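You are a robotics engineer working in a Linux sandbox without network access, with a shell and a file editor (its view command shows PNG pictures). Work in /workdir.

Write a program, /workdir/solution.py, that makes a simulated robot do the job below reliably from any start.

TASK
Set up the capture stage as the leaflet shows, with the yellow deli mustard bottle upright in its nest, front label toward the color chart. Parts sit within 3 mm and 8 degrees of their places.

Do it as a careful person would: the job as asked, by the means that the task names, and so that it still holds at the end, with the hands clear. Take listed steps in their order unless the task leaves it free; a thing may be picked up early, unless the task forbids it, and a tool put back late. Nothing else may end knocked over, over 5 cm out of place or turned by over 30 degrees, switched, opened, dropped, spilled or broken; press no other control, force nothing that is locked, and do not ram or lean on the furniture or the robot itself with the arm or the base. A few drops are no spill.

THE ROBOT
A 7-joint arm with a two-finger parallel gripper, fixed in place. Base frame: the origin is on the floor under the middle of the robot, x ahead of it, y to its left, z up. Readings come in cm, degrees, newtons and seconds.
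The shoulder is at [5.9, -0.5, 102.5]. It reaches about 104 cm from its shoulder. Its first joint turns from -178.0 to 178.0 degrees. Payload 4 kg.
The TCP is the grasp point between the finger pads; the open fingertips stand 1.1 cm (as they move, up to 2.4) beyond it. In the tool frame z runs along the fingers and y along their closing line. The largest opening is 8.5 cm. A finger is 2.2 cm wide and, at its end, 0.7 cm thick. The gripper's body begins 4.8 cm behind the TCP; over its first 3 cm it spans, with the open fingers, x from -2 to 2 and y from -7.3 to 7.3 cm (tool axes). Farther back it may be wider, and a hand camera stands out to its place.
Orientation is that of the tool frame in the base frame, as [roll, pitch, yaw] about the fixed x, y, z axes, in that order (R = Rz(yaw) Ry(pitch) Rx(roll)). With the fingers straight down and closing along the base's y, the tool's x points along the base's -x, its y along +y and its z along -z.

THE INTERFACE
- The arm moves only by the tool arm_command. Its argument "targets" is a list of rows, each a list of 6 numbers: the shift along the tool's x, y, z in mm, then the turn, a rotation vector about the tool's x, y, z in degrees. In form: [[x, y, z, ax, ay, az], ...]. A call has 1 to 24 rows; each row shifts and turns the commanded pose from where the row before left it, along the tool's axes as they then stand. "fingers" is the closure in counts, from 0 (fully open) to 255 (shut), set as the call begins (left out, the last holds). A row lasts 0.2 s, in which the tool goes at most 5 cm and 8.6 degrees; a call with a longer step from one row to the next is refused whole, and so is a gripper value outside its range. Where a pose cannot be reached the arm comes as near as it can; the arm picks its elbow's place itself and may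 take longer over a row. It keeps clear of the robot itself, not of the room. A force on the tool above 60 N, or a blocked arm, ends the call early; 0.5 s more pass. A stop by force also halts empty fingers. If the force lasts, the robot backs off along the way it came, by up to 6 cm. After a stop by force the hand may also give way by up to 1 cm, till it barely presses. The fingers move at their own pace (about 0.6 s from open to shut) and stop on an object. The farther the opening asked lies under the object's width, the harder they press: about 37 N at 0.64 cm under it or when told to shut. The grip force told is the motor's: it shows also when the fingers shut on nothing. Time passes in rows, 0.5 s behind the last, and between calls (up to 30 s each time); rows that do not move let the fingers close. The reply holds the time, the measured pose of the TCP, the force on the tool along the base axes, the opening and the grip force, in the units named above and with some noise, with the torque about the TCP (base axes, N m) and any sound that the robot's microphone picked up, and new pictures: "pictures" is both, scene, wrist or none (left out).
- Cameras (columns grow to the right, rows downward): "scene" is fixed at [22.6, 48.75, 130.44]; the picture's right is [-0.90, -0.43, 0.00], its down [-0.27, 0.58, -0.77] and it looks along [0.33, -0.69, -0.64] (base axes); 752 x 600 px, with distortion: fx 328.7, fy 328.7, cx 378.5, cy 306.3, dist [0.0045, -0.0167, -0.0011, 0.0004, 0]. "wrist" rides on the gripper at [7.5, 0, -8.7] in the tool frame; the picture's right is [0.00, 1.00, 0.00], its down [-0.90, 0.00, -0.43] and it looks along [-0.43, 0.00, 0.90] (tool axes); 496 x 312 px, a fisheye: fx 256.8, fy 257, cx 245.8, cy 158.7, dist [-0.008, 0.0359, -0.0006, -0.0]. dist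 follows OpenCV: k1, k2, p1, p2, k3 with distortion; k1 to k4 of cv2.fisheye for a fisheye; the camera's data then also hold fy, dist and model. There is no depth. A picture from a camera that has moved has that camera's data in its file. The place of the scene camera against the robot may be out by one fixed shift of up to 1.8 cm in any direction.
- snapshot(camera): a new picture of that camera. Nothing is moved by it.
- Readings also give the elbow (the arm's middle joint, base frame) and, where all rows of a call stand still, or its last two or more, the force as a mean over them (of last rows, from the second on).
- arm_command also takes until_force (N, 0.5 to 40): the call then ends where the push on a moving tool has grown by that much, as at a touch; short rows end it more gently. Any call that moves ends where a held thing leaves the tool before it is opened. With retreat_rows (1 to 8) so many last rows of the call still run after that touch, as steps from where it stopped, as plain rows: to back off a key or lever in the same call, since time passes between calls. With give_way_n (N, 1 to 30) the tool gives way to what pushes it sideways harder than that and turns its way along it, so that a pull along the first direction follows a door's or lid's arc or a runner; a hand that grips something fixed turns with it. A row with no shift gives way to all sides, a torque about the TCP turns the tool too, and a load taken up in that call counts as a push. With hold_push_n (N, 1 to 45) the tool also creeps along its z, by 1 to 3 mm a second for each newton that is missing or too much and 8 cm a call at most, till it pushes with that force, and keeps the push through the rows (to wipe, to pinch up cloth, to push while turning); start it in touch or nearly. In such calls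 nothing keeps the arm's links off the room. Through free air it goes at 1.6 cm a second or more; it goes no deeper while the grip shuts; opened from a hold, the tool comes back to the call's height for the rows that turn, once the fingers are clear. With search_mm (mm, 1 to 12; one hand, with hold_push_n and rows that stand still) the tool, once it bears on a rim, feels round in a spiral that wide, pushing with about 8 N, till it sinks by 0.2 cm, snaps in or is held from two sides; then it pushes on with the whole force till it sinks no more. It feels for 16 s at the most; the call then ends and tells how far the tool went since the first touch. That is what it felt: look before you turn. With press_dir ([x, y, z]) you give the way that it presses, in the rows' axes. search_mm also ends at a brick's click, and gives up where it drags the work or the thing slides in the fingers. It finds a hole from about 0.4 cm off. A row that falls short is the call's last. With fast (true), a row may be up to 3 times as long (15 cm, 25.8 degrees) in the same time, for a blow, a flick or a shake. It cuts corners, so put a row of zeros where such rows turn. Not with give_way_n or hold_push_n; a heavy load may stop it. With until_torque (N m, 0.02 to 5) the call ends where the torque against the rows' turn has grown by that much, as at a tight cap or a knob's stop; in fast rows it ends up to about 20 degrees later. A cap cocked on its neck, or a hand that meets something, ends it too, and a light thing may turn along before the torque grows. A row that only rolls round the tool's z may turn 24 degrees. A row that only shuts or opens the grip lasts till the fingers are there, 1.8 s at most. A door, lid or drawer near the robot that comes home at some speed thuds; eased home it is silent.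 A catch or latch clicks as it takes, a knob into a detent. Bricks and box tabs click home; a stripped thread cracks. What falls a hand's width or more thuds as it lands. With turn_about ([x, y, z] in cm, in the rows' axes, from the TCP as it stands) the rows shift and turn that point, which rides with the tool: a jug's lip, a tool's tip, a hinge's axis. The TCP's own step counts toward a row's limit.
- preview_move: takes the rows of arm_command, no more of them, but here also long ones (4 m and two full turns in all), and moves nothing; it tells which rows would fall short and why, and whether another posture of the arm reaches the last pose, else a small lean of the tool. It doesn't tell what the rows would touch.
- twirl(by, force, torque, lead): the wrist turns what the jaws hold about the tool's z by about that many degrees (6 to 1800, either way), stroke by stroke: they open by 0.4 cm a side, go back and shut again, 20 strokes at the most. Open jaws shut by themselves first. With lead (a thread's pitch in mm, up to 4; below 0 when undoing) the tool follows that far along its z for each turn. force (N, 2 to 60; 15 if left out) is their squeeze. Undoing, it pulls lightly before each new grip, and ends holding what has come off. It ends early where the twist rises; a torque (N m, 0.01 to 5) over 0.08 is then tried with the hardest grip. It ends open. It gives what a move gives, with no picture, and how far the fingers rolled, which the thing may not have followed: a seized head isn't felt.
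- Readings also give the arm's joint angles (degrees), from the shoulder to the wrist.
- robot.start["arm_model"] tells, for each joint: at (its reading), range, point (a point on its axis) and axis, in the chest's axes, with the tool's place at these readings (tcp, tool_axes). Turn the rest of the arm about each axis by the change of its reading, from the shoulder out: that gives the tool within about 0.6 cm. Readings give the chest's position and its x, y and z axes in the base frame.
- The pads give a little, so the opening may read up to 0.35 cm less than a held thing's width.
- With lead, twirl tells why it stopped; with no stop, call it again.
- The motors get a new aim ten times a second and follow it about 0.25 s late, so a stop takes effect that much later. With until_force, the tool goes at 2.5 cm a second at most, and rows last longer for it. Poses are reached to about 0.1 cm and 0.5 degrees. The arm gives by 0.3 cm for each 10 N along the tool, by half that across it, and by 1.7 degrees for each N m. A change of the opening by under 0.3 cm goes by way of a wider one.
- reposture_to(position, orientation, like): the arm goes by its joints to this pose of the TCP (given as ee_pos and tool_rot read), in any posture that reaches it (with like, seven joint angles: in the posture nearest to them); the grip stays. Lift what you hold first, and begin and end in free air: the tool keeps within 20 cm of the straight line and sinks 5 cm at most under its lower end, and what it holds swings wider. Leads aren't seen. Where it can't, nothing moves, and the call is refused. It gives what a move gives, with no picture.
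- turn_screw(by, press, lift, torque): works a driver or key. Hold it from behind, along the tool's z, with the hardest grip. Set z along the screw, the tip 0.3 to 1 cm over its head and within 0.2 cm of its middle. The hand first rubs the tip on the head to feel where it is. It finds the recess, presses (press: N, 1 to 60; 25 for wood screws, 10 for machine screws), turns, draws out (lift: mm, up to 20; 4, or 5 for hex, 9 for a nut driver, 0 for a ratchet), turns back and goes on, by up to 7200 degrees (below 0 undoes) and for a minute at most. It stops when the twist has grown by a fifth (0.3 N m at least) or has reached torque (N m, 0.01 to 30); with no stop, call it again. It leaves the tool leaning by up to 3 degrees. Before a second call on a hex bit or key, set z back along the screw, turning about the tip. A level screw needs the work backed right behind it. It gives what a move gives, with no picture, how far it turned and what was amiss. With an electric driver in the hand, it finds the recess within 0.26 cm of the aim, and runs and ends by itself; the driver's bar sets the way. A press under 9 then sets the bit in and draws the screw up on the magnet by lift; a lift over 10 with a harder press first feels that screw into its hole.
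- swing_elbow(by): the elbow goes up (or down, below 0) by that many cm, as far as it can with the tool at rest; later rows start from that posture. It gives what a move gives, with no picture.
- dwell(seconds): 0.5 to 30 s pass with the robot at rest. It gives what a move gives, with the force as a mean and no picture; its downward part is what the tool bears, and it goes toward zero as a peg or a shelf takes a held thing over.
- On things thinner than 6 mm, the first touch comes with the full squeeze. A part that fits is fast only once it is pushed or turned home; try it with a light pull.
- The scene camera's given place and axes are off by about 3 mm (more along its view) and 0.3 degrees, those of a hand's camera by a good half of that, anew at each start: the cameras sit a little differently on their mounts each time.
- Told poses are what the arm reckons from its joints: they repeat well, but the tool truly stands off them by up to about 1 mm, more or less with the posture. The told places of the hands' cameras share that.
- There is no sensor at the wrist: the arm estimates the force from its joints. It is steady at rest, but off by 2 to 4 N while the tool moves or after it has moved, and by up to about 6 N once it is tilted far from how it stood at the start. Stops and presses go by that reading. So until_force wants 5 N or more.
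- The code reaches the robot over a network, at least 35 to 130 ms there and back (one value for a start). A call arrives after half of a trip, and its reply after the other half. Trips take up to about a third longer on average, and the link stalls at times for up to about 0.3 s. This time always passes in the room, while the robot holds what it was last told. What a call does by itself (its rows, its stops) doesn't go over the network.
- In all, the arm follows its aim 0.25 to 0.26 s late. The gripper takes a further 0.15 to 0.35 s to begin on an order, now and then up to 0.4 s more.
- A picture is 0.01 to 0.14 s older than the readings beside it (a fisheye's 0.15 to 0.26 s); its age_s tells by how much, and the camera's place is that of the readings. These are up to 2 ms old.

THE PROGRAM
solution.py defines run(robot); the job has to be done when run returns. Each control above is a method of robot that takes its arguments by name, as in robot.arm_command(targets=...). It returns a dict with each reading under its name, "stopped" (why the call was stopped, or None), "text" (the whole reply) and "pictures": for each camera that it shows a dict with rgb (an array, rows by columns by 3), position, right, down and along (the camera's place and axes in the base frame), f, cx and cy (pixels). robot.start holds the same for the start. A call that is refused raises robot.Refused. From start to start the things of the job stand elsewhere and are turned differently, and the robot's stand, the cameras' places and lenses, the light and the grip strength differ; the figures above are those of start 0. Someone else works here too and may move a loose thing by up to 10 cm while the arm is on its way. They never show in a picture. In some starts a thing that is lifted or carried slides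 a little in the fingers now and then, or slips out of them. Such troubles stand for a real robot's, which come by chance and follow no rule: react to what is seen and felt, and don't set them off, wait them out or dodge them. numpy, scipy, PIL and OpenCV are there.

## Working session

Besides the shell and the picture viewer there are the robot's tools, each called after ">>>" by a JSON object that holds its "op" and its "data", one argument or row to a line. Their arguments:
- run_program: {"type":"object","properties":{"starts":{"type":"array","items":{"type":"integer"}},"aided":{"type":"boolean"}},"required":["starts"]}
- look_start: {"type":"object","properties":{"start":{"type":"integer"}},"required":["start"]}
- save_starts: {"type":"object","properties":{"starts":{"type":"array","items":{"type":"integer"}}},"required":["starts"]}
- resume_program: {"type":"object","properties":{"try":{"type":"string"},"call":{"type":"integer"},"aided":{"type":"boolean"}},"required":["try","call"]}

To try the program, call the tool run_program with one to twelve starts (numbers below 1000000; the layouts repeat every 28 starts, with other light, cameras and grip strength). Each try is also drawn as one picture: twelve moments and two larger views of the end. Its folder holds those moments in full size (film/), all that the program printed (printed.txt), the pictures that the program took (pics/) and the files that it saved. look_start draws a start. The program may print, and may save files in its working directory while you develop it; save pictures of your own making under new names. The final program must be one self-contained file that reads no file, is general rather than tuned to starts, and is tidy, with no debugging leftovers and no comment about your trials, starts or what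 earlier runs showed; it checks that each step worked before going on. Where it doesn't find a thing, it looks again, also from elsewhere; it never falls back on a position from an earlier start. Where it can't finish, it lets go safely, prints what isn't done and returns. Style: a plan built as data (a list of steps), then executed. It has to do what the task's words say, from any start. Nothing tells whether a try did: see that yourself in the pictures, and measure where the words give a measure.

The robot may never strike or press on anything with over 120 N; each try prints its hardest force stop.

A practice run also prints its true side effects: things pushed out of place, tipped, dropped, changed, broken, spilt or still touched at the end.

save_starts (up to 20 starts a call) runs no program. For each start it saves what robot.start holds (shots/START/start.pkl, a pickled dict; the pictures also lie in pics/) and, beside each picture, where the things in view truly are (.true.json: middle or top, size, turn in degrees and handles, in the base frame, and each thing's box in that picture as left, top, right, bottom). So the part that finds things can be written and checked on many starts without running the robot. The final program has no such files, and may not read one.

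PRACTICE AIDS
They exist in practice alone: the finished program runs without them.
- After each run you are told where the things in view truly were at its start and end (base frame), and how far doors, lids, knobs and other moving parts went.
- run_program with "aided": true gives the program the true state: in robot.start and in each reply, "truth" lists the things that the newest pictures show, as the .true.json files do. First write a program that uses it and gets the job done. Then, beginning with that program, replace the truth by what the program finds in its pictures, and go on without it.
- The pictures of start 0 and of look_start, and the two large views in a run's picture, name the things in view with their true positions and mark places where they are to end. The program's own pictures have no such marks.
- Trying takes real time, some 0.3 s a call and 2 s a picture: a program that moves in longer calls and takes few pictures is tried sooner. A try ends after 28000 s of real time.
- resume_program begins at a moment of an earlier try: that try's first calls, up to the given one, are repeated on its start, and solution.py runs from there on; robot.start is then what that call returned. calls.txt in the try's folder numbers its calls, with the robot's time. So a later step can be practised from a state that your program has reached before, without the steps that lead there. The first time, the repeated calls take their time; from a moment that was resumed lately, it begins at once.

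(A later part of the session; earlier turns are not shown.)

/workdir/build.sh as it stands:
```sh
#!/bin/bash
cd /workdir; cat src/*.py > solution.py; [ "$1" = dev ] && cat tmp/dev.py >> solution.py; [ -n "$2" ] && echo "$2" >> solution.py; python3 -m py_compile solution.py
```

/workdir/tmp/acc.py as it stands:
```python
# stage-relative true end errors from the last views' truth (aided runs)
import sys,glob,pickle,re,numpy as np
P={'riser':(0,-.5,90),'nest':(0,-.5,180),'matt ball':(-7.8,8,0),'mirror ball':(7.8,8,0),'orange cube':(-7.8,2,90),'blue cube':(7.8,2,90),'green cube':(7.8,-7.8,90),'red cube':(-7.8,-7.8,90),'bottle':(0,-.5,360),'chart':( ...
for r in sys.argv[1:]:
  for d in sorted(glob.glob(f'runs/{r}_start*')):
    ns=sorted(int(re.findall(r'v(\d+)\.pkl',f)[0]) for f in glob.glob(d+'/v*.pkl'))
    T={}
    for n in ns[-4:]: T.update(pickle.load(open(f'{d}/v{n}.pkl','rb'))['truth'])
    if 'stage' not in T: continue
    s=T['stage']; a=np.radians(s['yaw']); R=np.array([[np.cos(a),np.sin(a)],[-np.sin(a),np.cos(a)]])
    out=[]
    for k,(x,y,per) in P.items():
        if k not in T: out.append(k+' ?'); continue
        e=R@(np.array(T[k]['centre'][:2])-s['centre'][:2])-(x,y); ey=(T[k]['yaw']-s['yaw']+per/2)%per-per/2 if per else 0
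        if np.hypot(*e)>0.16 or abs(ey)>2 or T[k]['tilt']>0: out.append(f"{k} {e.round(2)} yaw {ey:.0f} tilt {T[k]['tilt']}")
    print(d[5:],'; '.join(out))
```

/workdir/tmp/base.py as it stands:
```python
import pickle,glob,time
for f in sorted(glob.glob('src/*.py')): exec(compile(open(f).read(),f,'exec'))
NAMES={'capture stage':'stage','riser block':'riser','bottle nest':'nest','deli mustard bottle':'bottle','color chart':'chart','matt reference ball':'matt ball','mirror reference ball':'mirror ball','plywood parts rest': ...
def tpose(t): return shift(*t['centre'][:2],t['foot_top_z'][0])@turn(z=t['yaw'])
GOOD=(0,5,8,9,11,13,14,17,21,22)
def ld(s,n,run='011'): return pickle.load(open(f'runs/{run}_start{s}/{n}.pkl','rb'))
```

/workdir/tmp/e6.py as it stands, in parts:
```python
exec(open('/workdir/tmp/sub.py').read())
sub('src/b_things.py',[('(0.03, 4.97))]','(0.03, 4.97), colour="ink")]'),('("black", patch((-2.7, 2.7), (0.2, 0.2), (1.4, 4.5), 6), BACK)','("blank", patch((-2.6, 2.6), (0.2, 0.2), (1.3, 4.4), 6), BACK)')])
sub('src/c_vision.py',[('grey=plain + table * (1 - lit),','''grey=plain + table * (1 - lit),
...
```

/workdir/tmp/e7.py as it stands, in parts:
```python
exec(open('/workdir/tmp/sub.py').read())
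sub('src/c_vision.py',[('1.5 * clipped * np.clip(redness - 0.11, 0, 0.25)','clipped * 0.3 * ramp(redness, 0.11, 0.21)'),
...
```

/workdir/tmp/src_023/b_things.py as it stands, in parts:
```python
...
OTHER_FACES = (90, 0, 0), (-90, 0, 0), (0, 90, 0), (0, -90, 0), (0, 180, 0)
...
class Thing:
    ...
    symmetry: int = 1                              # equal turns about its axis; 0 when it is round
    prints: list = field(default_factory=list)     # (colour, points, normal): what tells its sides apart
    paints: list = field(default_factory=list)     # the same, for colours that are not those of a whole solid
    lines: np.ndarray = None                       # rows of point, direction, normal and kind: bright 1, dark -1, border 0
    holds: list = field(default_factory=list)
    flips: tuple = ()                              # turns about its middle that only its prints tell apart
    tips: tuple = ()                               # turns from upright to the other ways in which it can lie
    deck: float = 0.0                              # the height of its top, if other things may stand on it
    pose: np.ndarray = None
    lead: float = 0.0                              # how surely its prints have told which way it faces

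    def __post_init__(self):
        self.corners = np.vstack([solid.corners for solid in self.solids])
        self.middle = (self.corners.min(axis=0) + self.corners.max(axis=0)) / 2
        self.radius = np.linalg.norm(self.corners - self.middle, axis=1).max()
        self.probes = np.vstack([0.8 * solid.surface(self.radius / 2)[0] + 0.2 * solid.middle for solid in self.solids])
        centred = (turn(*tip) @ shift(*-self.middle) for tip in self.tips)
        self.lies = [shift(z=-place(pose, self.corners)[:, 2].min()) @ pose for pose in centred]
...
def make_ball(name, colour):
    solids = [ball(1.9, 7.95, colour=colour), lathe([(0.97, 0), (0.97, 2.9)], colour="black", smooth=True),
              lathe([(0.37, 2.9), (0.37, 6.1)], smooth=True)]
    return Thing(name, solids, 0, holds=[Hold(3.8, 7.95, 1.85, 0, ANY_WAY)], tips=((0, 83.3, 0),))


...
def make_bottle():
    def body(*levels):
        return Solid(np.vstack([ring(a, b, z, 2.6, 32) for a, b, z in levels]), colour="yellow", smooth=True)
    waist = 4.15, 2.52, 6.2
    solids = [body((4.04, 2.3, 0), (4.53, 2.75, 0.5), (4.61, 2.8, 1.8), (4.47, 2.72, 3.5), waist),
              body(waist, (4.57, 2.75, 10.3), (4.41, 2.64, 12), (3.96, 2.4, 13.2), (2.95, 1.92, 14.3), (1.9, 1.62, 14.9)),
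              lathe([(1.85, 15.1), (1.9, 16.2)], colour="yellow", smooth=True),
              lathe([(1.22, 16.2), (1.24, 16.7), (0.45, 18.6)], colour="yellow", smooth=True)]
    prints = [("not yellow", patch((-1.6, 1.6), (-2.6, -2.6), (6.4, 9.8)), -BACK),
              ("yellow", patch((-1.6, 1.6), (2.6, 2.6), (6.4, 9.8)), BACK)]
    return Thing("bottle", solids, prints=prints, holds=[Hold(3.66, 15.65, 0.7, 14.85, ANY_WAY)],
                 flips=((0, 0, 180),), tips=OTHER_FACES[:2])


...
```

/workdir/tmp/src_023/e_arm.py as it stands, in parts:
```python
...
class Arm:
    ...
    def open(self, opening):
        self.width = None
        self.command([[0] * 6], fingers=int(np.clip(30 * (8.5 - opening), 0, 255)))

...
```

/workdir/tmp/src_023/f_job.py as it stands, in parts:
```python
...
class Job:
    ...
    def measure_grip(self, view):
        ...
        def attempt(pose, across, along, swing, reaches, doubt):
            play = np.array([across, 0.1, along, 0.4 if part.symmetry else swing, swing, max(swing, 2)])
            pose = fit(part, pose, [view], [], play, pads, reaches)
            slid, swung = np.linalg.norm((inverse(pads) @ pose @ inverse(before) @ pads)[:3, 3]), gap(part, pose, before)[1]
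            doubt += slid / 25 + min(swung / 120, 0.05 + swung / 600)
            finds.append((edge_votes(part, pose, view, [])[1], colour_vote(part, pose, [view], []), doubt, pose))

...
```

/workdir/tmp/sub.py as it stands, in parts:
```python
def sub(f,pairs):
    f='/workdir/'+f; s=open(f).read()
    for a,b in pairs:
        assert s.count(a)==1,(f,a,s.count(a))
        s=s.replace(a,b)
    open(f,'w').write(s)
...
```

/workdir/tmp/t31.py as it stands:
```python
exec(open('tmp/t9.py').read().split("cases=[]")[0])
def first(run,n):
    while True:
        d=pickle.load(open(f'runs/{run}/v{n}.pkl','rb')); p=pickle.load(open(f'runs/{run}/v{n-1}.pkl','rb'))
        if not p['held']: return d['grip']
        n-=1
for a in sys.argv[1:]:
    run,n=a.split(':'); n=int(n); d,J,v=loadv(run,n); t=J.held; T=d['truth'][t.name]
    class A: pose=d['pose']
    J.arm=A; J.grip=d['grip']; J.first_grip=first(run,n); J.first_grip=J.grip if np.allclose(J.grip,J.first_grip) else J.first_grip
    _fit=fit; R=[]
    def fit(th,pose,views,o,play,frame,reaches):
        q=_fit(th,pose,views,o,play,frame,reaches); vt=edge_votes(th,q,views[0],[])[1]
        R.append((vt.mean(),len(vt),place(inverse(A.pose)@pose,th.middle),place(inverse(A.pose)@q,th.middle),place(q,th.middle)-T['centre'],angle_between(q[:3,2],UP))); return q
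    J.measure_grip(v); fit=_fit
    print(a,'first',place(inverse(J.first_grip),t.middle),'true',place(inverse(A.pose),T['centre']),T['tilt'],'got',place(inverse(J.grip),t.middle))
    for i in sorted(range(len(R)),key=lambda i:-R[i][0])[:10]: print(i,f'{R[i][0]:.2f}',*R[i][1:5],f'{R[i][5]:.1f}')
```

```bash
cd /workdir && sed -i 's/R=\[\]/RR=[]/; s/R\.append/RR.append/; s/range(len(R)),key=lambda i:-R\[i\]/range(len(RR)),key=lambda i:-RR[i]/; s/{R\[i\]/{RR[i]/g; s/\*R\[i\]/*RR[i]/' tmp/t31.py && python3 tmp/t31.py 022_start43:58 022_start43:63; cat tmp/ov.py | head -20
```

```text
022_start43:58 first [ 2.92 -0.14  7.74] true [ 1.74 -0.36  8.14] 1 got [ 1.84 -0.35  7.62]
1 0.78 161 [ 1.84 -0.32  7.62] [ 1.84 -0.35  7.62] [ 0.14 -0.18  0.48] 0.4
2 0.76 162 [ 1.91 -0.33  7.91] [ 1.85 -0.33  7.82] [ 0.1  -0.16  0.28] 0.4
12 0.73 162 [ 0.92 -0.14  8.44] [ 1.81 -0.33  7.74] [ 0.09 -0.14  0.37] 0.1
0 0.72 165 [ 1.84 -0.32  7.62] [ 1.84 -0.32  7.62] [ 0.12 -0.19  0.48] 0.3
13 0.72 164 [ 0.92 -0.14  9.24] [ 1.79 -0.32  7.83] [ 0.06 -0.12  0.29] 0.3
15 0.68 167 [ 1.92 -0.14  9.24] [ 1.95 -0.38  7.84] [ 0.19 -0.2   0.23] 4.6
4 0.66 171 [ 1.96 -0.14  8.38] [ 1.86 -0.35  7.61] [ 0.16 -0.19  0.48] 0.8
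14 0.62 170 [ 1.92 -0.14  8.44] [ 2.   -0.32  7.82] [ 0.18 -0.28  0.25] 5.3
39 0.59 172 [ 2.87 -0.55  7.74] [ 2.29 -0.38  7.76] [ 0.42 -0.47  0.23] 6.8
43 0.56 170 [ 2.87 -0.55  8.24] [ 2.32 -0.38  7.9 ] [ 0.41 -0.46  0.08] 6.8
022_start43:63 first [ 2.92 -0.14  7.74] true [ 1.8  -0.36  8.19] 1 got [ 1.86 -0.3   7.62]
2 0.83 156 [ 1.93 -0.31  7.91] [ 1.89 -0.27  7.85] [ 0.05 -0.19  0.31] 0.3
1 0.79 157 [ 1.86 -0.3   7.62] [ 1.89 -0.3   7.61] [ 0.11 -0.21  0.54] 0.2
0 0.78 163 [ 1.86 -0.3   7.62] [ 1.86 -0.3   7.62] [ 0.09 -0.18  0.55] 0.2
12 0.73 163 [ 0.92 -0.14  8.44] [ 1.87 -0.29  7.68] [ 0.08 -0.19  0.48] 0.4
13 0.71 164 [ 0.92 -0.14  9.24] [ 1.86 -0.28  7.78] [ 0.05 -0.17  0.39] 0.7
14 0.70 175 [ 1.92 -0.14  8.44] [ 1.99 -0.33  7.78] [ 0.16 -0.23  0.35] 5.2
15 0.69 165 [ 1.92 -0.14  9.24] [ 1.98 -0.33  7.83] [ 0.15 -0.22  0.31] 5.4
4 0.67 163 [ 1.96 -0.14  8.38] [ 1.91 -0.31  7.58] [ 0.14 -0.22  0.56] 0.4
16 0.60 172 [ 2.92 -0.14  8.44] [ 2.3  -0.3   7.72] [ 0.34 -0.49  0.34] 8.5
39 0.60 174 [ 2.87 -0.55  7.74] [ 2.3  -0.31  7.72] [ 0.35 -0.5   0.34] 8.3
exec(open('tmp/base.py').read())
import sys
class R: start=None; Refused=KeyError
def loadv(run,n):
    d=pickle.load(open(f'runs/{run}/v{n}.pkl','rb')); J=Job(R); 
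    for k,p in d['poses'].items(): J.things[k].pose=p
    cov=[(make_hand(round(d['opening'],1),False),d['pose'])]
    if d['held']: J.held=J.things[d['held']]; J.held.pose=d['pose']@inverse(d['grip']); cov.append((J.held,J.held.pose))
    return d,J,View(d['pic'],d['mount'],cov,d['table'])
if __name__=='__main__':
    ims=[]
    for a in sys.argv[2:]:
        n,name=(a+':').split(':')[:2]; d,J,v=loadv(sys.argv[1],n)
        im=v.lens['rgb'][:,:,::-1].copy()
        if not name: ims.append(cv2.copyMakeBorder(cv2.resize(im,(400,252)),74,74,0,0,0)); cv2.putText(ims[-1],a,(5,20),0,.6,(0,255,255),1); continue
        t=[x for k,x in J.things.items() if k.startswith(name)][0]; oth=J.others(t)
        P,G,off,w=v.marks(t,t.pose,2.5,oth); uv=v.pixels(P); al=v.pixels(place(t.pose,t.corners)); c=(al.min(0)+al.max(0))/2; size=max(np.ptp(al,axis=0).max()*1.3,110); sc=400/size
        M=np.array([[sc,0,200-c[0]*sc],[0,sc,200-c[1]*sc]]); im=cv2.warpAffine(im,M,(400,400),flags=cv2.INTER_CUBIC)
        for p,o,ww in zip((uv-c)*sc+200,off,w): cv2.circle(im,tuple(p.round().astype(int)),1,(0,200,0) if ww>.25 and abs(o)<1.3 else (0,0,255),-1)
        e=np.mean(np.minimum(2*w,1)*ramp(abs(off),2,.7)); cols={k:np.mean(v.shows(t,t.pose,k,*s,oth)).round(2) for k,s in skin(t).items()}
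```

```bash
cd /workdir && (time python3 tmp/t24.py bottle 020 021 022 023) 2>&1 | tail -40 > tmp/o1.txt; sed -i 's/0.4 if part.symmetry else swing, swing, max(swing, 2)/min(swing, 1.5) if part.symmetry else swing, swing, max(swing, 2)/' src/f_job.py; python3 tmp/t24.py bottle 020 021 022 023 2>&1 | tail -40 > tmp/o2.txt; cat tmp/o1.txt; echo; cat tmp/o2.txt
```

```text
021_start32 31 bottle [-0.05  0.12  0.09] tilt 0.8/1 moved [0.26 3.69] 0.1s
021_start32 58 bottle [0.06 0.18 0.24] tilt 0.2/0 moved [0.39 2.7 ] 0.1s
021_start35 63 bottle [ 0.03 -0.03  0.  ] tilt 5.6/6 moved [0.67 5.55] 0.1s
022_start43 56 bottle [-0.28 -0.07  0.52] tilt 3.3/3 moved [0.61 5.65] 1.1s
022_start43 57 bottle [ 0.14 -0.31  0.51] tilt 9.1/9 moved [1.09 9.3 ] 1.1s
022_start43 58 bottle [ 0.14 -0.18  0.48] tilt 0.4/1 moved [0.03 0.33] 1.1s
022_start43 59 bottle [ 0.12 -0.18  0.58] tilt 0.1/1 moved [0.05 0.31] 1.1s
022_start43 60 bottle [ 0.14 -0.21  0.55] tilt 0.4/0 moved [0. 0.] 1.0s
022_start43 61 bottle [ 0.15 -0.24  0.52] tilt 0.3/1 moved [0. 0.] 1.0s
022_start43 62 bottle [ 0.1  -0.23  0.51] tilt 0.4/1 moved [0. 0.] 1.0s
022_start43 63 bottle [ 0.09 -0.18  0.55] tilt 0.2/1 moved [0. 0.] 1.1s
022_start43 64 bottle [ 0.09 -0.18  0.53] tilt 0.2/1 moved [0. 0.] 1.3s
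022_start43 65 bottle [ 0.18 -0.18  0.55] tilt 0.1/1 moved [0. 0.] 1.2s
022_start43 66 bottle [ 0.1  -0.17  0.27] tilt 2.0/2 moved [0.62 2.69] 0.1s
022_start45 51 bottle [-0.04  0.18 -0.22] tilt 18.1/19 moved [ 2.54 18.01] 1.4s
023_start58 51 bottle [ 0.07  0.07 -0.11] tilt 3.6/4 moved [0.52 3.57] 0.1s
023_start61 55 bottle [-0.15  0.3   0.2 ] tilt 10.6/10 moved [ 0.9  10.48] 1.2s
023_start61 56 bottle [-0.1   0.25  0.22] tilt 0.2/1 moved [0.02 0.37] 1.1s
110 [0.13 0.26 0.05] [0.36 0.78 1.06] 0.20794528831135142

real	0m44.014s
user	0m38.167s
sys	0m1.428s

021_start32 31 bottle [-0.03  0.1   0.04] tilt 0.7/1 moved [0.3  4.45] 0.0s
021_start32 58 bottle [0.05 0.18 0.23] tilt 0.3/0 moved [0.39 2.55] 0.0s
021_start35 63 bottle [ 0.03 -0.03  0.  ] tilt 5.7/6 moved [0.67 5.56] 0.0s
022_start43 56 bottle [-0.01 -0.07 -0.02] tilt 3.4/3 moved [0.3  3.13] 0.0s
022_start43 57 bottle [ 0.02 -0.21  0.25] tilt 8.4/9 moved [1.26 9.37] 1.2s
022_start43 59 bottle [ 0.05 -0.14  0.29] tilt 0.5/1 moved [0.3  2.03] 0.0s
022_start43 60 bottle [ 0.06 -0.18  0.22] tilt 0.0/0 moved [0.34 1.82] 0.1s
022_start43 61 bottle [ 0.15 -0.24  0.52] tilt 0.3/1 moved [0. 0.] 1.1s
022_start43 63 bottle [ 0.03 -0.18  0.23] tilt 0.6/1 moved [0.33 1.97] 0.1s
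022_start43 65 bottle [ 0.18 -0.18  0.55] tilt 0.1/1 moved [0. 0.] 1.1s
022_start43 66 bottle [ 0.13 -0.18  0.35] tilt 2.2/2 moved [0.54 1.99] 0.1s
022_start43 67 bottle [ 0.09 -0.26  0.23] tilt 0.6/1 moved [0.06 0.36] 0.0s
022_start45 51 bottle [-0.04 -0.01 -0.09] tilt 19.3/19 moved [ 2.34 19.31] 1.1s
023_start58 51 bottle [ 0.06  0.08 -0.12] tilt 3.7/4 moved [0.51 3.66] 0.0s
023_start59 52 bottle [ 0.02  0.07 -0.03] tilt 0.3/0 moved [0.17 3.85] 0.1s
023_start61 55 bottle [-0.06  0.17 -0.07] tilt 10.2/10 moved [ 1.   10.44] 1.1s
110 [0.12 0.25 0.05] [0.24 0.64 0.05] 0.09484293894334273
```

```bash
cd /workdir && python3 - <<'E'
exec(open('tmp/sub.py').read())
sub('src/f_job.py',[("min(swing, 1.5) if part.symmetry else swing, swing, max(swing, 2)","min(swing, part.sway), swing, max(swing, 2)")])
sub('src/b_things.py',[("    pose: np.ndarray = None\n","    sway: float = 0.4                              # degrees by which it may rock sideways between the pads\n    pose: np.ndarray = None\n"),
("tips=((0, 83.3, 0),))","tips=((0, 83.3, 0),), sway=30)"),
("flips=((0, 0, 180),), tips=OTHER_FACES[:2])","flips=((0, 0, 180),), tips=OTHER_FACES[:2], sway=3)")])
E
python3 tmp/t24.py bottle 020 021 022 023 2>&1 | tail -40
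```

```text
021_start32 31 bottle [-0.03  0.1   0.04] tilt 0.7/1 moved [0.3  4.51] 0.0s
021_start32 58 bottle [0.05 0.18 0.24] tilt 0.3/0 moved [0.39 2.56] 0.0s
021_start35 63 bottle [ 0.03 -0.03  0.  ] tilt 5.6/6 moved [0.67 5.55] 0.0s
022_start43 56 bottle [ 0.   -0.06 -0.03] tilt 3.5/3 moved [0.3  3.13] 0.0s
022_start43 57 bottle [-0.01 -0.19  0.19] tilt 8.3/9 moved [1.3  9.48] 1.1s
022_start43 59 bottle [ 0.04 -0.14  0.27] tilt 0.6/1 moved [0.32 2.27] 0.0s
022_start43 66 bottle [ 0.14 -0.17  0.37] tilt 2.3/2 moved [0.51 1.92] 0.1s
022_start43 67 bottle [ 0.09 -0.26  0.23] tilt 0.6/1 moved [0.06 0.36] 0.1s
022_start45 51 bottle [-0.04 -0.03 -0.07] tilt 19.4/19 moved [ 2.32 19.49] 1.2s
023_start58 51 bottle [ 0.05  0.08 -0.12] tilt 3.6/4 moved [0.51 3.66] 0.0s
023_start59 52 bottle [ 0.02  0.07 -0.03] tilt 0.3/0 moved [0.17 3.92] 0.0s
023_start61 55 bottle [-0.05  0.16 -0.08] tilt 10.2/10 moved [ 1.01 10.43] 1.1s
110 [0.12 0.26 0.05] [0.23 0.62 0.05] 0.07477076053619384
```

```bash
cd /workdir && rm -rf tmp/src_024 && cp -r src tmp/src_024 && ./build.sh dev; df -h /workdir | tail -1
```

```text
/dev/vda        252G  5.6G   76G   7% /
```

>>> {"op": "run_program", "data": {
  "starts": [64,66,76,77,78,79,82,83],
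  "aided": true
}}

```text
start 64: the program ran to its end; ended at 695 s after 379 calls; force stops 0; side effects: none; picture: runs/024_start64/film.png
truly, at the start (base frame, cm): capture stage middle [55.4, 18.5, 75.6], turned -2.0 degrees; riser block middle [54.6, -17.8, 76.0], turned -92.0 degrees; bottle nest middle [53.2, -1.4, 75.5], turned 17.0 degrees; deli mustard bottle middle [64.2, 41.9, 83.7], turned -64.0 degrees; red marker cube middle [51.5, 39.7, 75.5], turned 40.0 degrees; green marker cube middle [47.6, 34.0, 75.5], turned -108.0 degrees; blue marker cube middle [51.5, 64.4, 75.5], turned -155.0 degrees; orange marker cube middle [52.3, 47.9, 75.5], turned 20.0 degrees; matt reference ball middle [63.2, -23.4, 78.9], turned -149.0 degrees; mirror reference ball middle [73.7, -4.2, 75.9], turned 91.0 degrees; color chart middle [66.4, 0.1, 77.4], turned -89.0 degrees
truly, at the end (base frame, cm): capture stage middle [55.4, 18.5, 75.6], turned -2.0 degrees; riser block middle [55.4, 18.0, 77.4], turned -92.0 degrees; bottle nest middle [55.4, 18.0, 79.9], turned -1.0 degrees; deli mustard bottle middle [55.3, 17.9, 89.3], turned -2.0 degrees; red marker cube middle [47.4, 10.9, 76.9], turned -2.0 degrees; green marker cube middle [62.9, 10.5, 76.9], turned 178.0 degrees; blue marker cube middle [63.3, 20.2, 76.9], turned 178.0 degrees; orange marker cube middle [47.7, 20.7, 76.9], turned -1.0 degrees; matt reference ball middle [47.8, 26.6, 80.3], turned -90.0 degrees; mirror reference ball middle [63.5, 26.2, 80.3], turned 8.0 degrees; color chart middle [55.2, 10.7, 77.9], turned -2.0 degrees; capture stage leaflet middle [89.1, 25.1, 87.3], turned -97.0 degrees; small marker board middle [64.2, 41.9, 74.2], turned -89.0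 degrees; plywood parts rest middle [66.4, -5.9, 75.0], turned -89.0 degrees
orange cube: it sits in the fingers so that it cannot be put there
The stage is set up.

start 66: the program ran to its end; ended at 504 s after 285 calls; force stops 0; side effects: none; picture: runs/024_start66/film.png
truly, at the start (base frame, cm): capture stage middle [62.6, 23.7, 75.6], turned -96.0 degrees; riser block middle [44.6, -3.0, 76.0], turned -15.0 degrees; bottle nest middle [52.6, -1.4, 75.5], turned -88.0 degrees; deli mustard bottle middle [62.6, 51.4, 83.7], turned 130.0 degrees; red marker cube middle [47.2, 42.2, 75.5], turned -147.0 degrees; green marker cube middle [46.4, 48.7, 75.5], turned 154.0 degrees; blue marker cube middle [43.9, 59.2, 75.5], turned 86.0 degrees; orange marker cube middle [47.5, 25.1, 75.5], turned -138.0 degrees; matt reference ball middle [75.3, -6.5, 78.9], turned -169.0 degrees; mirror reference ball middle [55.2, 8.1, 78.9], turned 21.0 degrees; color chart middle [67.9, 0.8, 77.4], turned -100.0 degrees; small marker board middle [60.7, 51.8, 74.2], turned -79.0 degrees
truly, at the end (base frame, cm): capture stage middle [62.6, 23.7, 75.6], turned -96.0 degrees; riser block middle [62.2, 23.8, 77.4], turned -5.0 degrees; bottle nest middle [62.2, 23.8, 79.9], turned -96.0 degrees; deli mustard bottle middle [62.2, 23.9, 89.3], turned -96.0 degrees; red marker cube middle [55.7, 32.3, 76.9], turned 174.0 degrees; green marker cube middle [54.1, 16.8, 76.9], turned 174.0 degrees; blue marker cube middle [63.9, 15.7, 76.9], turned 174.0 degrees; orange marker cube middle [65.4, 31.3, 76.9], turned -95.0 degrees; matt reference ball middle [71.3, 30.8, 80.3], turned -145.0 degrees; mirror reference ball middle [69.9, 15.3, 80.3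], turned 30.0 degrees; color chart middle [54.9, 24.5, 77.9], turned -96.0 degrees; capture stage leaflet middle [87.2, 23.7, 87.3], turned -87.0 degrees; plywood parts rest middle [66.9, -5.1, 75.0], turned -100.0 degrees
The stage is set up.

start 76: the program ran to its end; ended at 625 s after 367 calls; force stops 0; side effects: none; picture: runs/024_start76/film.png
truly, at the start (base frame, cm): capture stage middle [64.9, 6.1, 75.6], turned -88.0 degrees; riser block middle [54.1, -35.0, 76.0], turned 24.0 degrees; bottle nest middle [54.5, -12.5, 75.5], turned -87.0 degrees; deli mustard bottle middle [71.3, 26.0, 83.7], turned 110.0 degrees; red marker cube middle [48.3, 33.6, 75.5], turned -15.0 degrees; green marker cube middle [52.3, 23.7, 75.5], turned -102.0 degrees; blue marker cube middle [48.0, 43.7, 75.5], turned -103.0 degrees; orange marker cube middle [50.6, 15.7, 75.5], turned 160.0 degrees; matt reference ball middle [49.1, 0.0, 78.9], turned -144.0 degrees; mirror reference ball middle [62.5, -17.1, 78.9], turned 21.0 degrees; color chart middle [71.3, -14.8, 77.4], turned -91.0 degrees; plywood parts rest middle [71.2, -20.8, 75.0], turned -91.0 degrees; small marker board middle [68.5, 32.7, 74.2], turned -76.0 degrees
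truly, at the end (base frame, cm): capture stage middle [64.9, 6.1, 75.6], turned -88.0 degrees; riser block middle [64.4, 6.1, 77.4], turned 92.0 degrees; bottle nest middle [64.4, 6.1, 79.9], turned -88.0 degrees; deli mustard bottle middle [64.3, 6.1, 89.3], turned -87.0 degrees; red marker cube middle [56.8, 13.5, 76.9], turned 2.0 degrees; green marker cube middle [57.5, -2.0, 76.9], turned -88.0 degrees; blue marker cube middle [67.1, -1.6, 76.9], turned 3.0 degrees; matt reference ball middle [72.6, 14.3, 80.3], turned -127.0 degrees; mirror reference ball middle [73.2, -1.4, 80.3], turned 39.0 degrees; color chart middle [57.1, 5.8, 77.9], turned -88.0 degrees; plywood parts rest middle [71.2, -20.7, 75.0], turned -91.0 degrees; capture stage leaflet middle [93.8, 5.6, 87.3], turned -87.0 degrees
riser: it slipped out of the grip
riser: it slipped out of the grip
The stage is set up.

start 77: the program ran to its end; ended at 992 s after 511 calls; force stops 0; side effects: none; picture: runs/024_start77/film.png
truly, at the start (base frame, cm): capture stage middle [53.9, 25.6, 75.6], turned -91.0 degrees; riser block middle [38.6, 20.2, 76.0], turned 75.0 degrees; bottle nest middle [46.1, 6.1, 75.5], turned -54.0 degrees; deli mustard bottle middle [55.7, 45.3, 83.7], turned 1.0 degrees; red marker cube middle [37.5, 43.1, 75.5], turned -150.0 degrees; green marker cube middle [39.1, 54.9, 75.5], turned -67.0 degrees; blue marker cube middle [69.9, 36.3, 75.5], turned -179.0 degrees; orange marker cube middle [43.5, 69.4, 75.5], turned 42.0 degrees; matt reference ball middle [66.9, 2.7, 78.9], turned 1.0 degrees; mirror reference ball middle [36.7, 6.1, 78.9], turned 48.0 degrees; color chart middle [57.7, 8.5, 77.4], turned -92.0 degrees; plywood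 parts rest middle [57.4, 2.6, 75.0], turned -92.0 degrees; small marker board middle [58.6, 53.6, 74.2], turned -100.0 degrees; capture stage leaflet middle [85.7, 28.7, 87.3], turned -82.0 degrees
truly, at the end (base frame, cm): capture stage middle [53.9, 25.6, 75.6], turned -91.0 degrees; riser block middle [53.5, 25.7, 77.4], turned 89.0 degrees; bottle nest middle [53.4, 25.7, 79.9], turned -91.0 degrees; deli mustard bottle middle [53.3, 25.7, 89.3], turned -91.0 degrees; red marker cube middle [46.3, 33.6, 76.9], turned 179.0 degrees; green marker cube middle [46.0, 17.9, 76.9], turned -91.0 degrees; blue marker cube middle [55.8, 17.8, 76.9], turned -91.0 degrees; orange marker cube middle [56.1, 33.5, 76.9], turned -1.0 degrees; matt reference ball middle [62.0, 33.3, 80.3], turned 30.0 degrees; mirror reference ball middle [61.8, 17.7, 80.3], turned 22.0 degrees; color chart middle [46.1, 25.8, 77.9], turned -92.0 degrees; plywood parts rest middle [57.4, 2.6, 75.0], turned -92.0 degrees; capture stage leaflet middle [85.7, 28.7, 87.3], turned -82.0 degrees
mirror ball: it slipped out of the grip
mirror ball: it slipped out of the grip
blue cube: it slipped out of the grip
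blue cube: it sits in the fingers so that it cannot be put there
The stage is set up.

start 78: the program ran to its end; ended at 558 s after 316 calls; force stops 0; side effects: none; picture: runs/024_start78/film.png
truly, at the start (base frame, cm): capture stage middle [68.7, 12.1, 75.6], turned -88.0 degrees; riser block middle [75.4, -30.3, 76.0], turned 7.0 degrees; bottle nest middle [51.7, -1.3, 75.5], turned -64.0 degrees; deli mustard bottle middle [60.4, 36.2, 83.7], turned 100.0 degrees; red marker cube middle [58.0, 60.8, 75.5], turned -152.0 degrees; green marker cube middle [51.9, 22.5, 75.5], turned 163.0 degrees; blue marker cube middle [51.4, 14.8, 75.5], turned 141.0 degrees; orange marker cube middle [48.5, 39.2, 75.5], turned 7.0 degrees; matt reference ball middle [72.7, -20.2, 78.9], turned -136.0 degrees; mirror reference ball middle [55.7, -26.4, 78.9], turned -167.0 degrees; color chart middle [66.3, -5.2, 77.4], turned -89.0 degrees; plywood parts rest middle [66.4, -11.2, 75.0], turned -89.0 degrees; small marker board middle [64.3, 41.7, 74.2], turned -120.0 degrees
truly, at the end (base frame, cm): capture stage middle [68.7, 12.1, 75.6], turned -88.0 degrees; riser block middle [68.2, 12.1, 77.4], turned 92.0 degrees; bottle nest middle [68.2, 12.0, 79.9], turned -87.0 degrees; deli mustard bottle middle [68.2, 11.9, 89.3], turned -87.0 degrees; red marker cube middle [60.6, 19.6, 76.9], turned -178.0 degrees; green marker cube middle [61.2, 4.0, 76.9], turned -177.0 degrees; blue marker cube middle [71.0, 4.5, 76.9], turned 92.0 degrees; matt reference ball middle [76.4, 20.2, 80.3], turned -104.0 degrees; mirror reference ball middle [77.0, 4.6, 80.3], turned -135.0 degrees; color chart middle [60.9, 11.9, 77.9], turned -88.0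 degrees; plywood parts rest middle [66.3, -11.2, 75.0], turned -89.0 degrees; capture stage leaflet middle [95.2, 10.8, 87.3], turned -96.0 degrees
blue cube: it slipped out of the grip
The stage is set up.

start 79: the program ran to its end; ended at 517 s after 289 calls; force stops 0; side effects: none; picture: runs/024_start79/film.png
truly, at the start (base frame, cm): capture stage middle [63.7, 9.2, 75.6], turned -93.0 degrees; riser block middle [54.0, -31.1, 76.0], turned -84.0 degrees; bottle nest middle [54.2, -9.5, 75.5], turned -110.0 degrees; deli mustard bottle middle [69.2, 28.3, 83.7], turned 61.0 degrees; red marker cube middle [58.3, 40.8, 75.5], turned 163.0 degrees; green marker cube middle [63.9, 47.8, 75.5], turned -72.0 degrees; blue marker cube middle [48.8, 11.8, 75.5], turned 166.0 degrees; orange marker cube middle [49.9, 24.6, 75.5], turned -61.0 degrees; matt reference ball middle [55.5, -23.8, 78.9], turned 113.0 degrees; mirror reference ball middle [79.7, -9.6, 78.9], turned 23.0 degrees; color chart middle [66.6, -13.1, 77.4], turned -90.0 degrees
truly, at the end (base frame, cm): capture stage middle [63.7, 9.2, 75.6], turned -93.0 degrees; riser block middle [63.1, 9.2, 77.4], turned -3.0 degrees; bottle nest middle [63.1, 9.3, 79.9], turned -93.0 degrees; deli mustard bottle middle [63.1, 9.2, 89.3], turned -93.0 degrees; red marker cube middle [56.2, 17.3, 76.9], turned 87.0 degrees; green marker cube middle [55.5, 1.8, 76.9], turned -3.0 degrees; blue marker cube middle [65.3, 1.3, 76.9], turned 87.0 degrees; matt reference ball middle [72.0, 16.6, 80.3], turned 155.0 degrees; mirror reference ball middle [71.3, 1.0, 80.3], turned 35.0 degrees; color chart middle [55.8, 9.5, 77.9], turned -93.0 degrees; plywood parts rest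 middle [66.6, -19.1, 75.0], turned -90.0 degrees
The stage is set up.

start 82: the program ran to its end; ended at 547 s after 314 calls; force stops 0; side effects: none; picture: runs/024_start82/film.png
truly, at the start (base frame, cm): capture stage middle [61.1, 17.6, 75.6], turned -83.0 degrees; riser block middle [56.9, -23.1, 76.0], turned -61.0 degrees; bottle nest middle [48.0, -5.4, 75.5], turned -94.0 degrees; deli mustard bottle middle [63.8, 35.7, 83.7], turned -121.0 degrees; red marker cube middle [47.6, 48.9, 75.5], turned -27.0 degrees; green marker cube middle [44.7, 26.6, 75.5], turned 71.0 degrees; blue marker cube middle [48.0, 64.1, 75.5], turned 115.0 degrees; orange marker cube middle [51.3, 32.6, 75.5], turned -107.0 degrees; matt reference ball middle [72.6, 2.7, 78.9], turned -87.0 degrees; mirror reference ball middle [78.8, -11.4, 78.9], turned 177.0 degrees; color chart middle [65.2, -0.8, 77.4], turned -91.0 degrees; small marker board middle [63.0, 43.0, 74.2], turned -90.0 degrees; plywood parts rest middle [65.1, -6.8, 75.0], turned -91.0 degrees
truly, at the end (base frame, cm): capture stage middle [61.1, 17.6, 75.6], turned -83.0 degrees; riser block middle [60.6, 17.6, 77.4], turned 7.0 degrees; bottle nest middle [60.6, 17.6, 79.9], turned -83.0 degrees; deli mustard bottle middle [60.7, 17.5, 89.3], turned -83.0 degrees; red marker cube middle [52.5, 24.5, 76.9], turned -83.0 degrees; green marker cube middle [54.3, 9.0, 76.9], turned 7.0 degrees; blue marker cube middle [64.1, 10.2, 76.9], turned 97.0 degrees; orange marker cube middle [62.3, 25.7, 76.9], turned -173.0 degrees; matt reference ball middle [68.2, 26.3, 80.3], turned -65.0 degrees; mirror reference ball middle [70.0, 10.8, 80.3], turned -162.0 degrees; color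 chart middle [53.4, 16.8, 77.9], turned -83.0 degrees; plywood parts rest middle [65.1, -6.8, 75.0], turned -91.0 degrees; capture stage leaflet middle [93.3, 14.7, 87.3], turned -82.0 degrees
blue cube: it slipped out of the grip
The stage is set up.

start 83: the program ran to its end; ended at 563 s after 306 calls; force stops 0; side effects: none; picture: runs/024_start83/film.png
truly, at the start (base frame, cm): capture stage middle [53.3, 16.0, 75.6], turned -89.0 degrees; riser block middle [43.0, -24.5, 76.0], turned 38.0 degrees; bottle nest middle [40.2, -2.9, 75.5], turned -94.0 degrees; deli mustard bottle middle [60.4, 40.1, 83.7], turned -75.0 degrees; red marker cube middle [41.4, 50.3, 75.5], turned 37.0 degrees; green marker cube middle [40.9, 39.2, 75.5], turned -15.0 degrees; blue marker cube middle [37.7, 29.1, 75.5], turned -43.0 degrees; orange marker cube middle [52.9, 63.3, 75.5], turned -176.0 degrees; matt reference ball middle [68.7, -9.5, 78.9], turned 65.0 degrees; mirror reference ball middle [37.9, 7.0, 78.9], turned -3.0 degrees; color chart middle [55.5, -0.9, 77.4], turned -85.0 degrees; plywood parts rest middle [56.0, -6.9, 75.0], turned -85.0 degrees; small marker board middle [60.4, 40.1, 74.2], turned -100.0 degrees
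truly, at the end (base frame, cm): capture stage middle [53.3, 16.0, 75.6], turned -89.0 degrees; riser block middle [52.8, 16.0, 77.4], turned 91.0 degrees; bottle nest middle [52.9, 16.0, 79.9], turned -89.0 degrees; deli mustard bottle middle [52.8, 16.0, 89.3], turned -89.0 degrees; red marker cube middle [45.5, 23.7, 76.9], turned 1.0 degrees; green marker cube middle [45.7, 8.1, 76.9], turned -89.0 degrees; blue marker cube middle [55.5, 8.2, 76.9], turned -179.0 degrees; orange marker cube middle [55.2, 23.9, 76.9], turned 91.0 degrees; matt reference ball middle [61.2, 23.9, 80.3], turned 96.0 degrees; mirror reference ball middle [61.4, 8.3, 80.3], turned -2.0 degrees; color chart middle [45.5, 15.9, 77.9], turned -90.0 degrees; plywood parts rest middle [56.0, -6.9, 75.0], turned -85.0 degrees; capture stage leaflet middle [88.6, 21.5, 87.3], turned -88.0 degrees
riser: it slipped out of the grip
The stage is set up.
```

```bash
cd /workdir; python3 tmp/sum.py 024; python3 tmp/acc.py 024
```

```text
024_start64 [379 695s c98] END | 23:straighten; 95:aside mirror ball; 118:aside mirror ball; 169:straighten; 184:orange cube Trouble('it sits in the fingers so that it cannot be put the; 219:aside blue cube; 219:cost blue cube 20.8; 224:moved blue cube 7; 224:aside blue cube; 224:cost blue cube 19.9; 310:slid red cube [0.  0.  0.4]
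024_start66 [285 504s c59] END | 4:NOTFOUND stage; 161:slid blue cube [0.  0.  0.3]; 223:straighten; 240:slid bottle [-1.2  0.   0.5]; 266:slid chart [ 0.1 -0.   0.2]
024_start76 [367 625s c54] END | 5:straighten; 34:riser Trouble('it slipped out of the grip'); 63:slid riser [-0.1  0.   2.2]; 136:slid nest [0.  0.  0.3]; 347:blocked chart 1.18
024_start77 [511 992s c141] END | 107:mirror ball Trouble('it slipped out of the grip'); 119:aside mirror ball; 159:aside mirror ball; 207:aside orange cube; 207:cost orange cube 20.6; 223:slid orange cube [0.3 0.  1.4]; 234:straighten; 259:cost blue cube 12.4; 291:aside blue cube; 311:aside blue cube; 349:blue cube Trouble('it sits in the fingers so that it cannot be put the; 492:slid chart [ 0.1 -0.   0.4]
024_start78 [316 558s c67] END | 5:straighten; 162:blue cube Trouble('it slipped out of the grip'); 306:straighten
024_start79 [289 517s c69] END | 175:straighten; 280:straighten
024_start82 [314 547s c64] END | 49:moved nest 6; 90:slid matt ball [ 0.2 -0.  -0.4]; 92:slid matt ball [ 0.1  0.  -0.4]; 164:blue cube Trouble('it slipped out of the grip')
024_start83 [306 563s c84] END | 22:straighten; 34:riser Trouble('it slipped out of the grip'); 97:straighten; 145:cost orange cube 13.3; 236:slid red cube [-0.   0.   0.3]; 287:slid chart [ 0.1 -0.   0.4]
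024_start64 matt ball [-0.08 -0.17] yaw 0 tilt 0
024_start66 matt ball [-0.17 -0.09] yaw 0 tilt 0; mirror ball [-0.21  0.14] yaw 0 tilt 0; bottle [-0.16  0.08] yaw 0 tilt 0
024_start76 
024_start77 
024_start78 bottle [ 0.18 -0.01] yaw 1 tilt 0
024_start79 
024_start82 orange cube [-0.09  0.18] yaw 0 tilt 0
024_start83 
```

```bash
cd /workdir && awk -F'[[ ]' '$2>=169 && $2<=262' runs/024_start64/log.txt | grep -v "STOP\|stage \|look \|feel True" | cut -c1-200
```

```text
[169 325s c48] straighten [11.4, -1.8, -11.7, 110.6, 8.1, 44.3, -17.5]
[169 325s c50] MOVE orange cube True cost 8.8 w 4.2 roll 107 spin 153->133 lean [0. 0.]->[ 0. -0.] [52.32 47.84 74.  ] -> [47.73 20.55 75.39]
[174 336s c51] confirm orange cube True [52.41 47.85 74.  ] like 0.76 lead 0.85 err [ 0.11 -0.05  0.  ] yaw 0.5 tilt 0.0/0
[179 343s c51]   closed 4.25 41.6
[181 346s c51]   grip True votes 0.95/120 in tool [ 0.01 -0.02  1.51] err [ 0.1  -0.09 -0.04] yaw 0.3 tilt 0.1/0
[181 346s c51]   way 18 top 90.8 swing -22 strain 0.0 roll 110->108
[184 353s c52]   grip True votes 0.99/123 in tool [0.06 0.02 1.39] err [0.02 0.02 0.02] yaw -0.7 tilt 0.4/0
[184 353s c52] EXC in grasp_at Trouble('it sits in the fingers so that it cannot be put there') t: 352.8 | ee_pos: [47.65, 20.55, 82.01] | tool_rot: [179.8, -0.4, 133.7] | wrist_force: [0.6, 0.0, 0.0]
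[184 353s c52] >> put_away 
[184 353s c52] >> set_down 
[184 353s c52]   way 19 top 89.6 swing -48 strain 0.0 roll 108->105
[187 361s c53]   grip True votes 0.97/124 in tool [0.   0.07 1.51] err [ 0.07 -0.11 -0.06] yaw 0.4 tilt 1.9/0
[189 364s c53]   grip True votes 0.95/125 in tool [0.   0.07 1.51] err [ 0.04 -0.14 -0.02] yaw 0.8 tilt 0.2/1
[195 373s c53] confirm orange cube True [ 49.96 -13.93  74.  ] like 0.88 lead 0.84 err [ 0.06 -0.03  0.  ] yaw -0.6 tilt 0.0/0
[195 373s c55] MOVE orange cube True cost 9.0 w 4.2 roll 91 spin 73->133 lean [-0. -0.]->[ 0. -0.] [ 49.96 -13.93  74.  ] -> [47.78 20.61 75.39]
[200 380s c55] confirm orange cube True [ 49.91 -13.95  74.  ] like 0.77 lead 0.85 err [ 0.01 -0.05  0.  ] yaw -0.3 tilt 0.0/0
[205 387s c55]   closed 4.25 41.7
[207 390s c55]   grip True votes 0.97/122 in tool [0.07 0.06 1.42] err [ 0.07 -0.1  -0.01] yaw -0.5 tilt 0.2/0
[207 390s c55]   way 19 top 89.6 swing 60 strain 0.0 roll 91->108
[210 397s c56]   grip True votes 0.98/125 in tool [ 0.07 -0.03  1.33] err [ 0.01 -0.01  0.11] yaw 0.0 tilt 0.8/0
[212 400s c56]   grip True votes 0.92/124 in tool [ 0.07 -0.03  1.33] err [-0.05 -0.06  0.04] yaw -0.4 tilt 0.1/1
[219 410s c56] SITS orange cube True [0.06 0.53] like 0.82 err [ 0.09 -0.1  -0.01] yaw -0.7 tilt 0.0/0
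[219 410s c71] MOVE blue cube False cost 20.8 w 3.0 roll 131 spin -156->-150 lean [  0. -25.]->[ -0. -25.] [51.43 64.31 74.  ] -> [44. 52. 74.]
[224 434s c71] confirm blue cube True [55.44 59.16 73.97] like 0.85 lead 0.41 err [ 0.04 -0.04 -0.03] yaw -0.2 tilt 0.0/0
[224 434s c87] MOVE blue cube False cost 19.9 w 3.0 roll 147 spin -154->-150 lean [  0. -18.]->[ -0. -18.] [55.44 59.16 73.97] -> [44. 52. 74.]
[229 455s c87] confirm blue cube True [55.41 59.21 74.  ] like 0.87 lead 0.71 err [0.01 0.01 0.  ] yaw -0.5 tilt 0.0/0
[234 462s c87]   closed 3.0 41.7
[236 464s c87]   grip True votes 0.99/81 in tool [-0.08 -0.06  1.48] err [ 0.06 -0.02 -0.02] yaw -0.6 tilt 0.3/0
[236 464s c87] >> set_down 
[236 464s c87]   way 9 top 79.1 swing 5 strain 0.2 roll 148->140
[238 468s c87]   grip True votes 0.99/84 in tool [-0.03 -0.04  1.48] err [ 0.09  0.01 -0.04] yaw -0.5 tilt 0.4/0
[244 476s c87] confirm blue cube True [43.94 52.02 74.  ] like 0.87 lead 0.71 err [-0.06  0.02 -0.  ] yaw 0.3 tilt 0.0/0
[244 476s c89] MOVE blue cube True cost 8.8 w 4.2 roll 21 spin 75->43 lean [-0.  0.]->[-0. -0.] [43.94 52.02 74.  ] -> [63.38 20.14 75.39]
[250 488s c89] confirm blue cube True [43.99 51.97 74.  ] like 0.82 lead 0.99 err [-0.01 -0.03  0.  ] yaw 0.3 tilt 0.0/0
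[255 495s c89]   closed 4.25 42.0
[257 497s c89]   grip True votes 0.91/124 in tool [-0.07  0.04  1.48] err [ 0.03 -0.16  0.01] yaw 0.7 tilt 0.1/0
[257 497s c89]   way 22 top 89.6 swing -32 strain 0.0 roll 21->23
[260 505s c89]   grip True votes 0.85/123 in tool [-0.07  0.04  1.48] err [-0.02 -0.16 -0.07] yaw 0.0 tilt 0.1/0
[262 507s c90]   grip True votes 0.93/119 in tool [-0.07  0.04  1.48] err [-0.09 -0.16 -0.09] yaw 0.0 tilt 0.1/0
```

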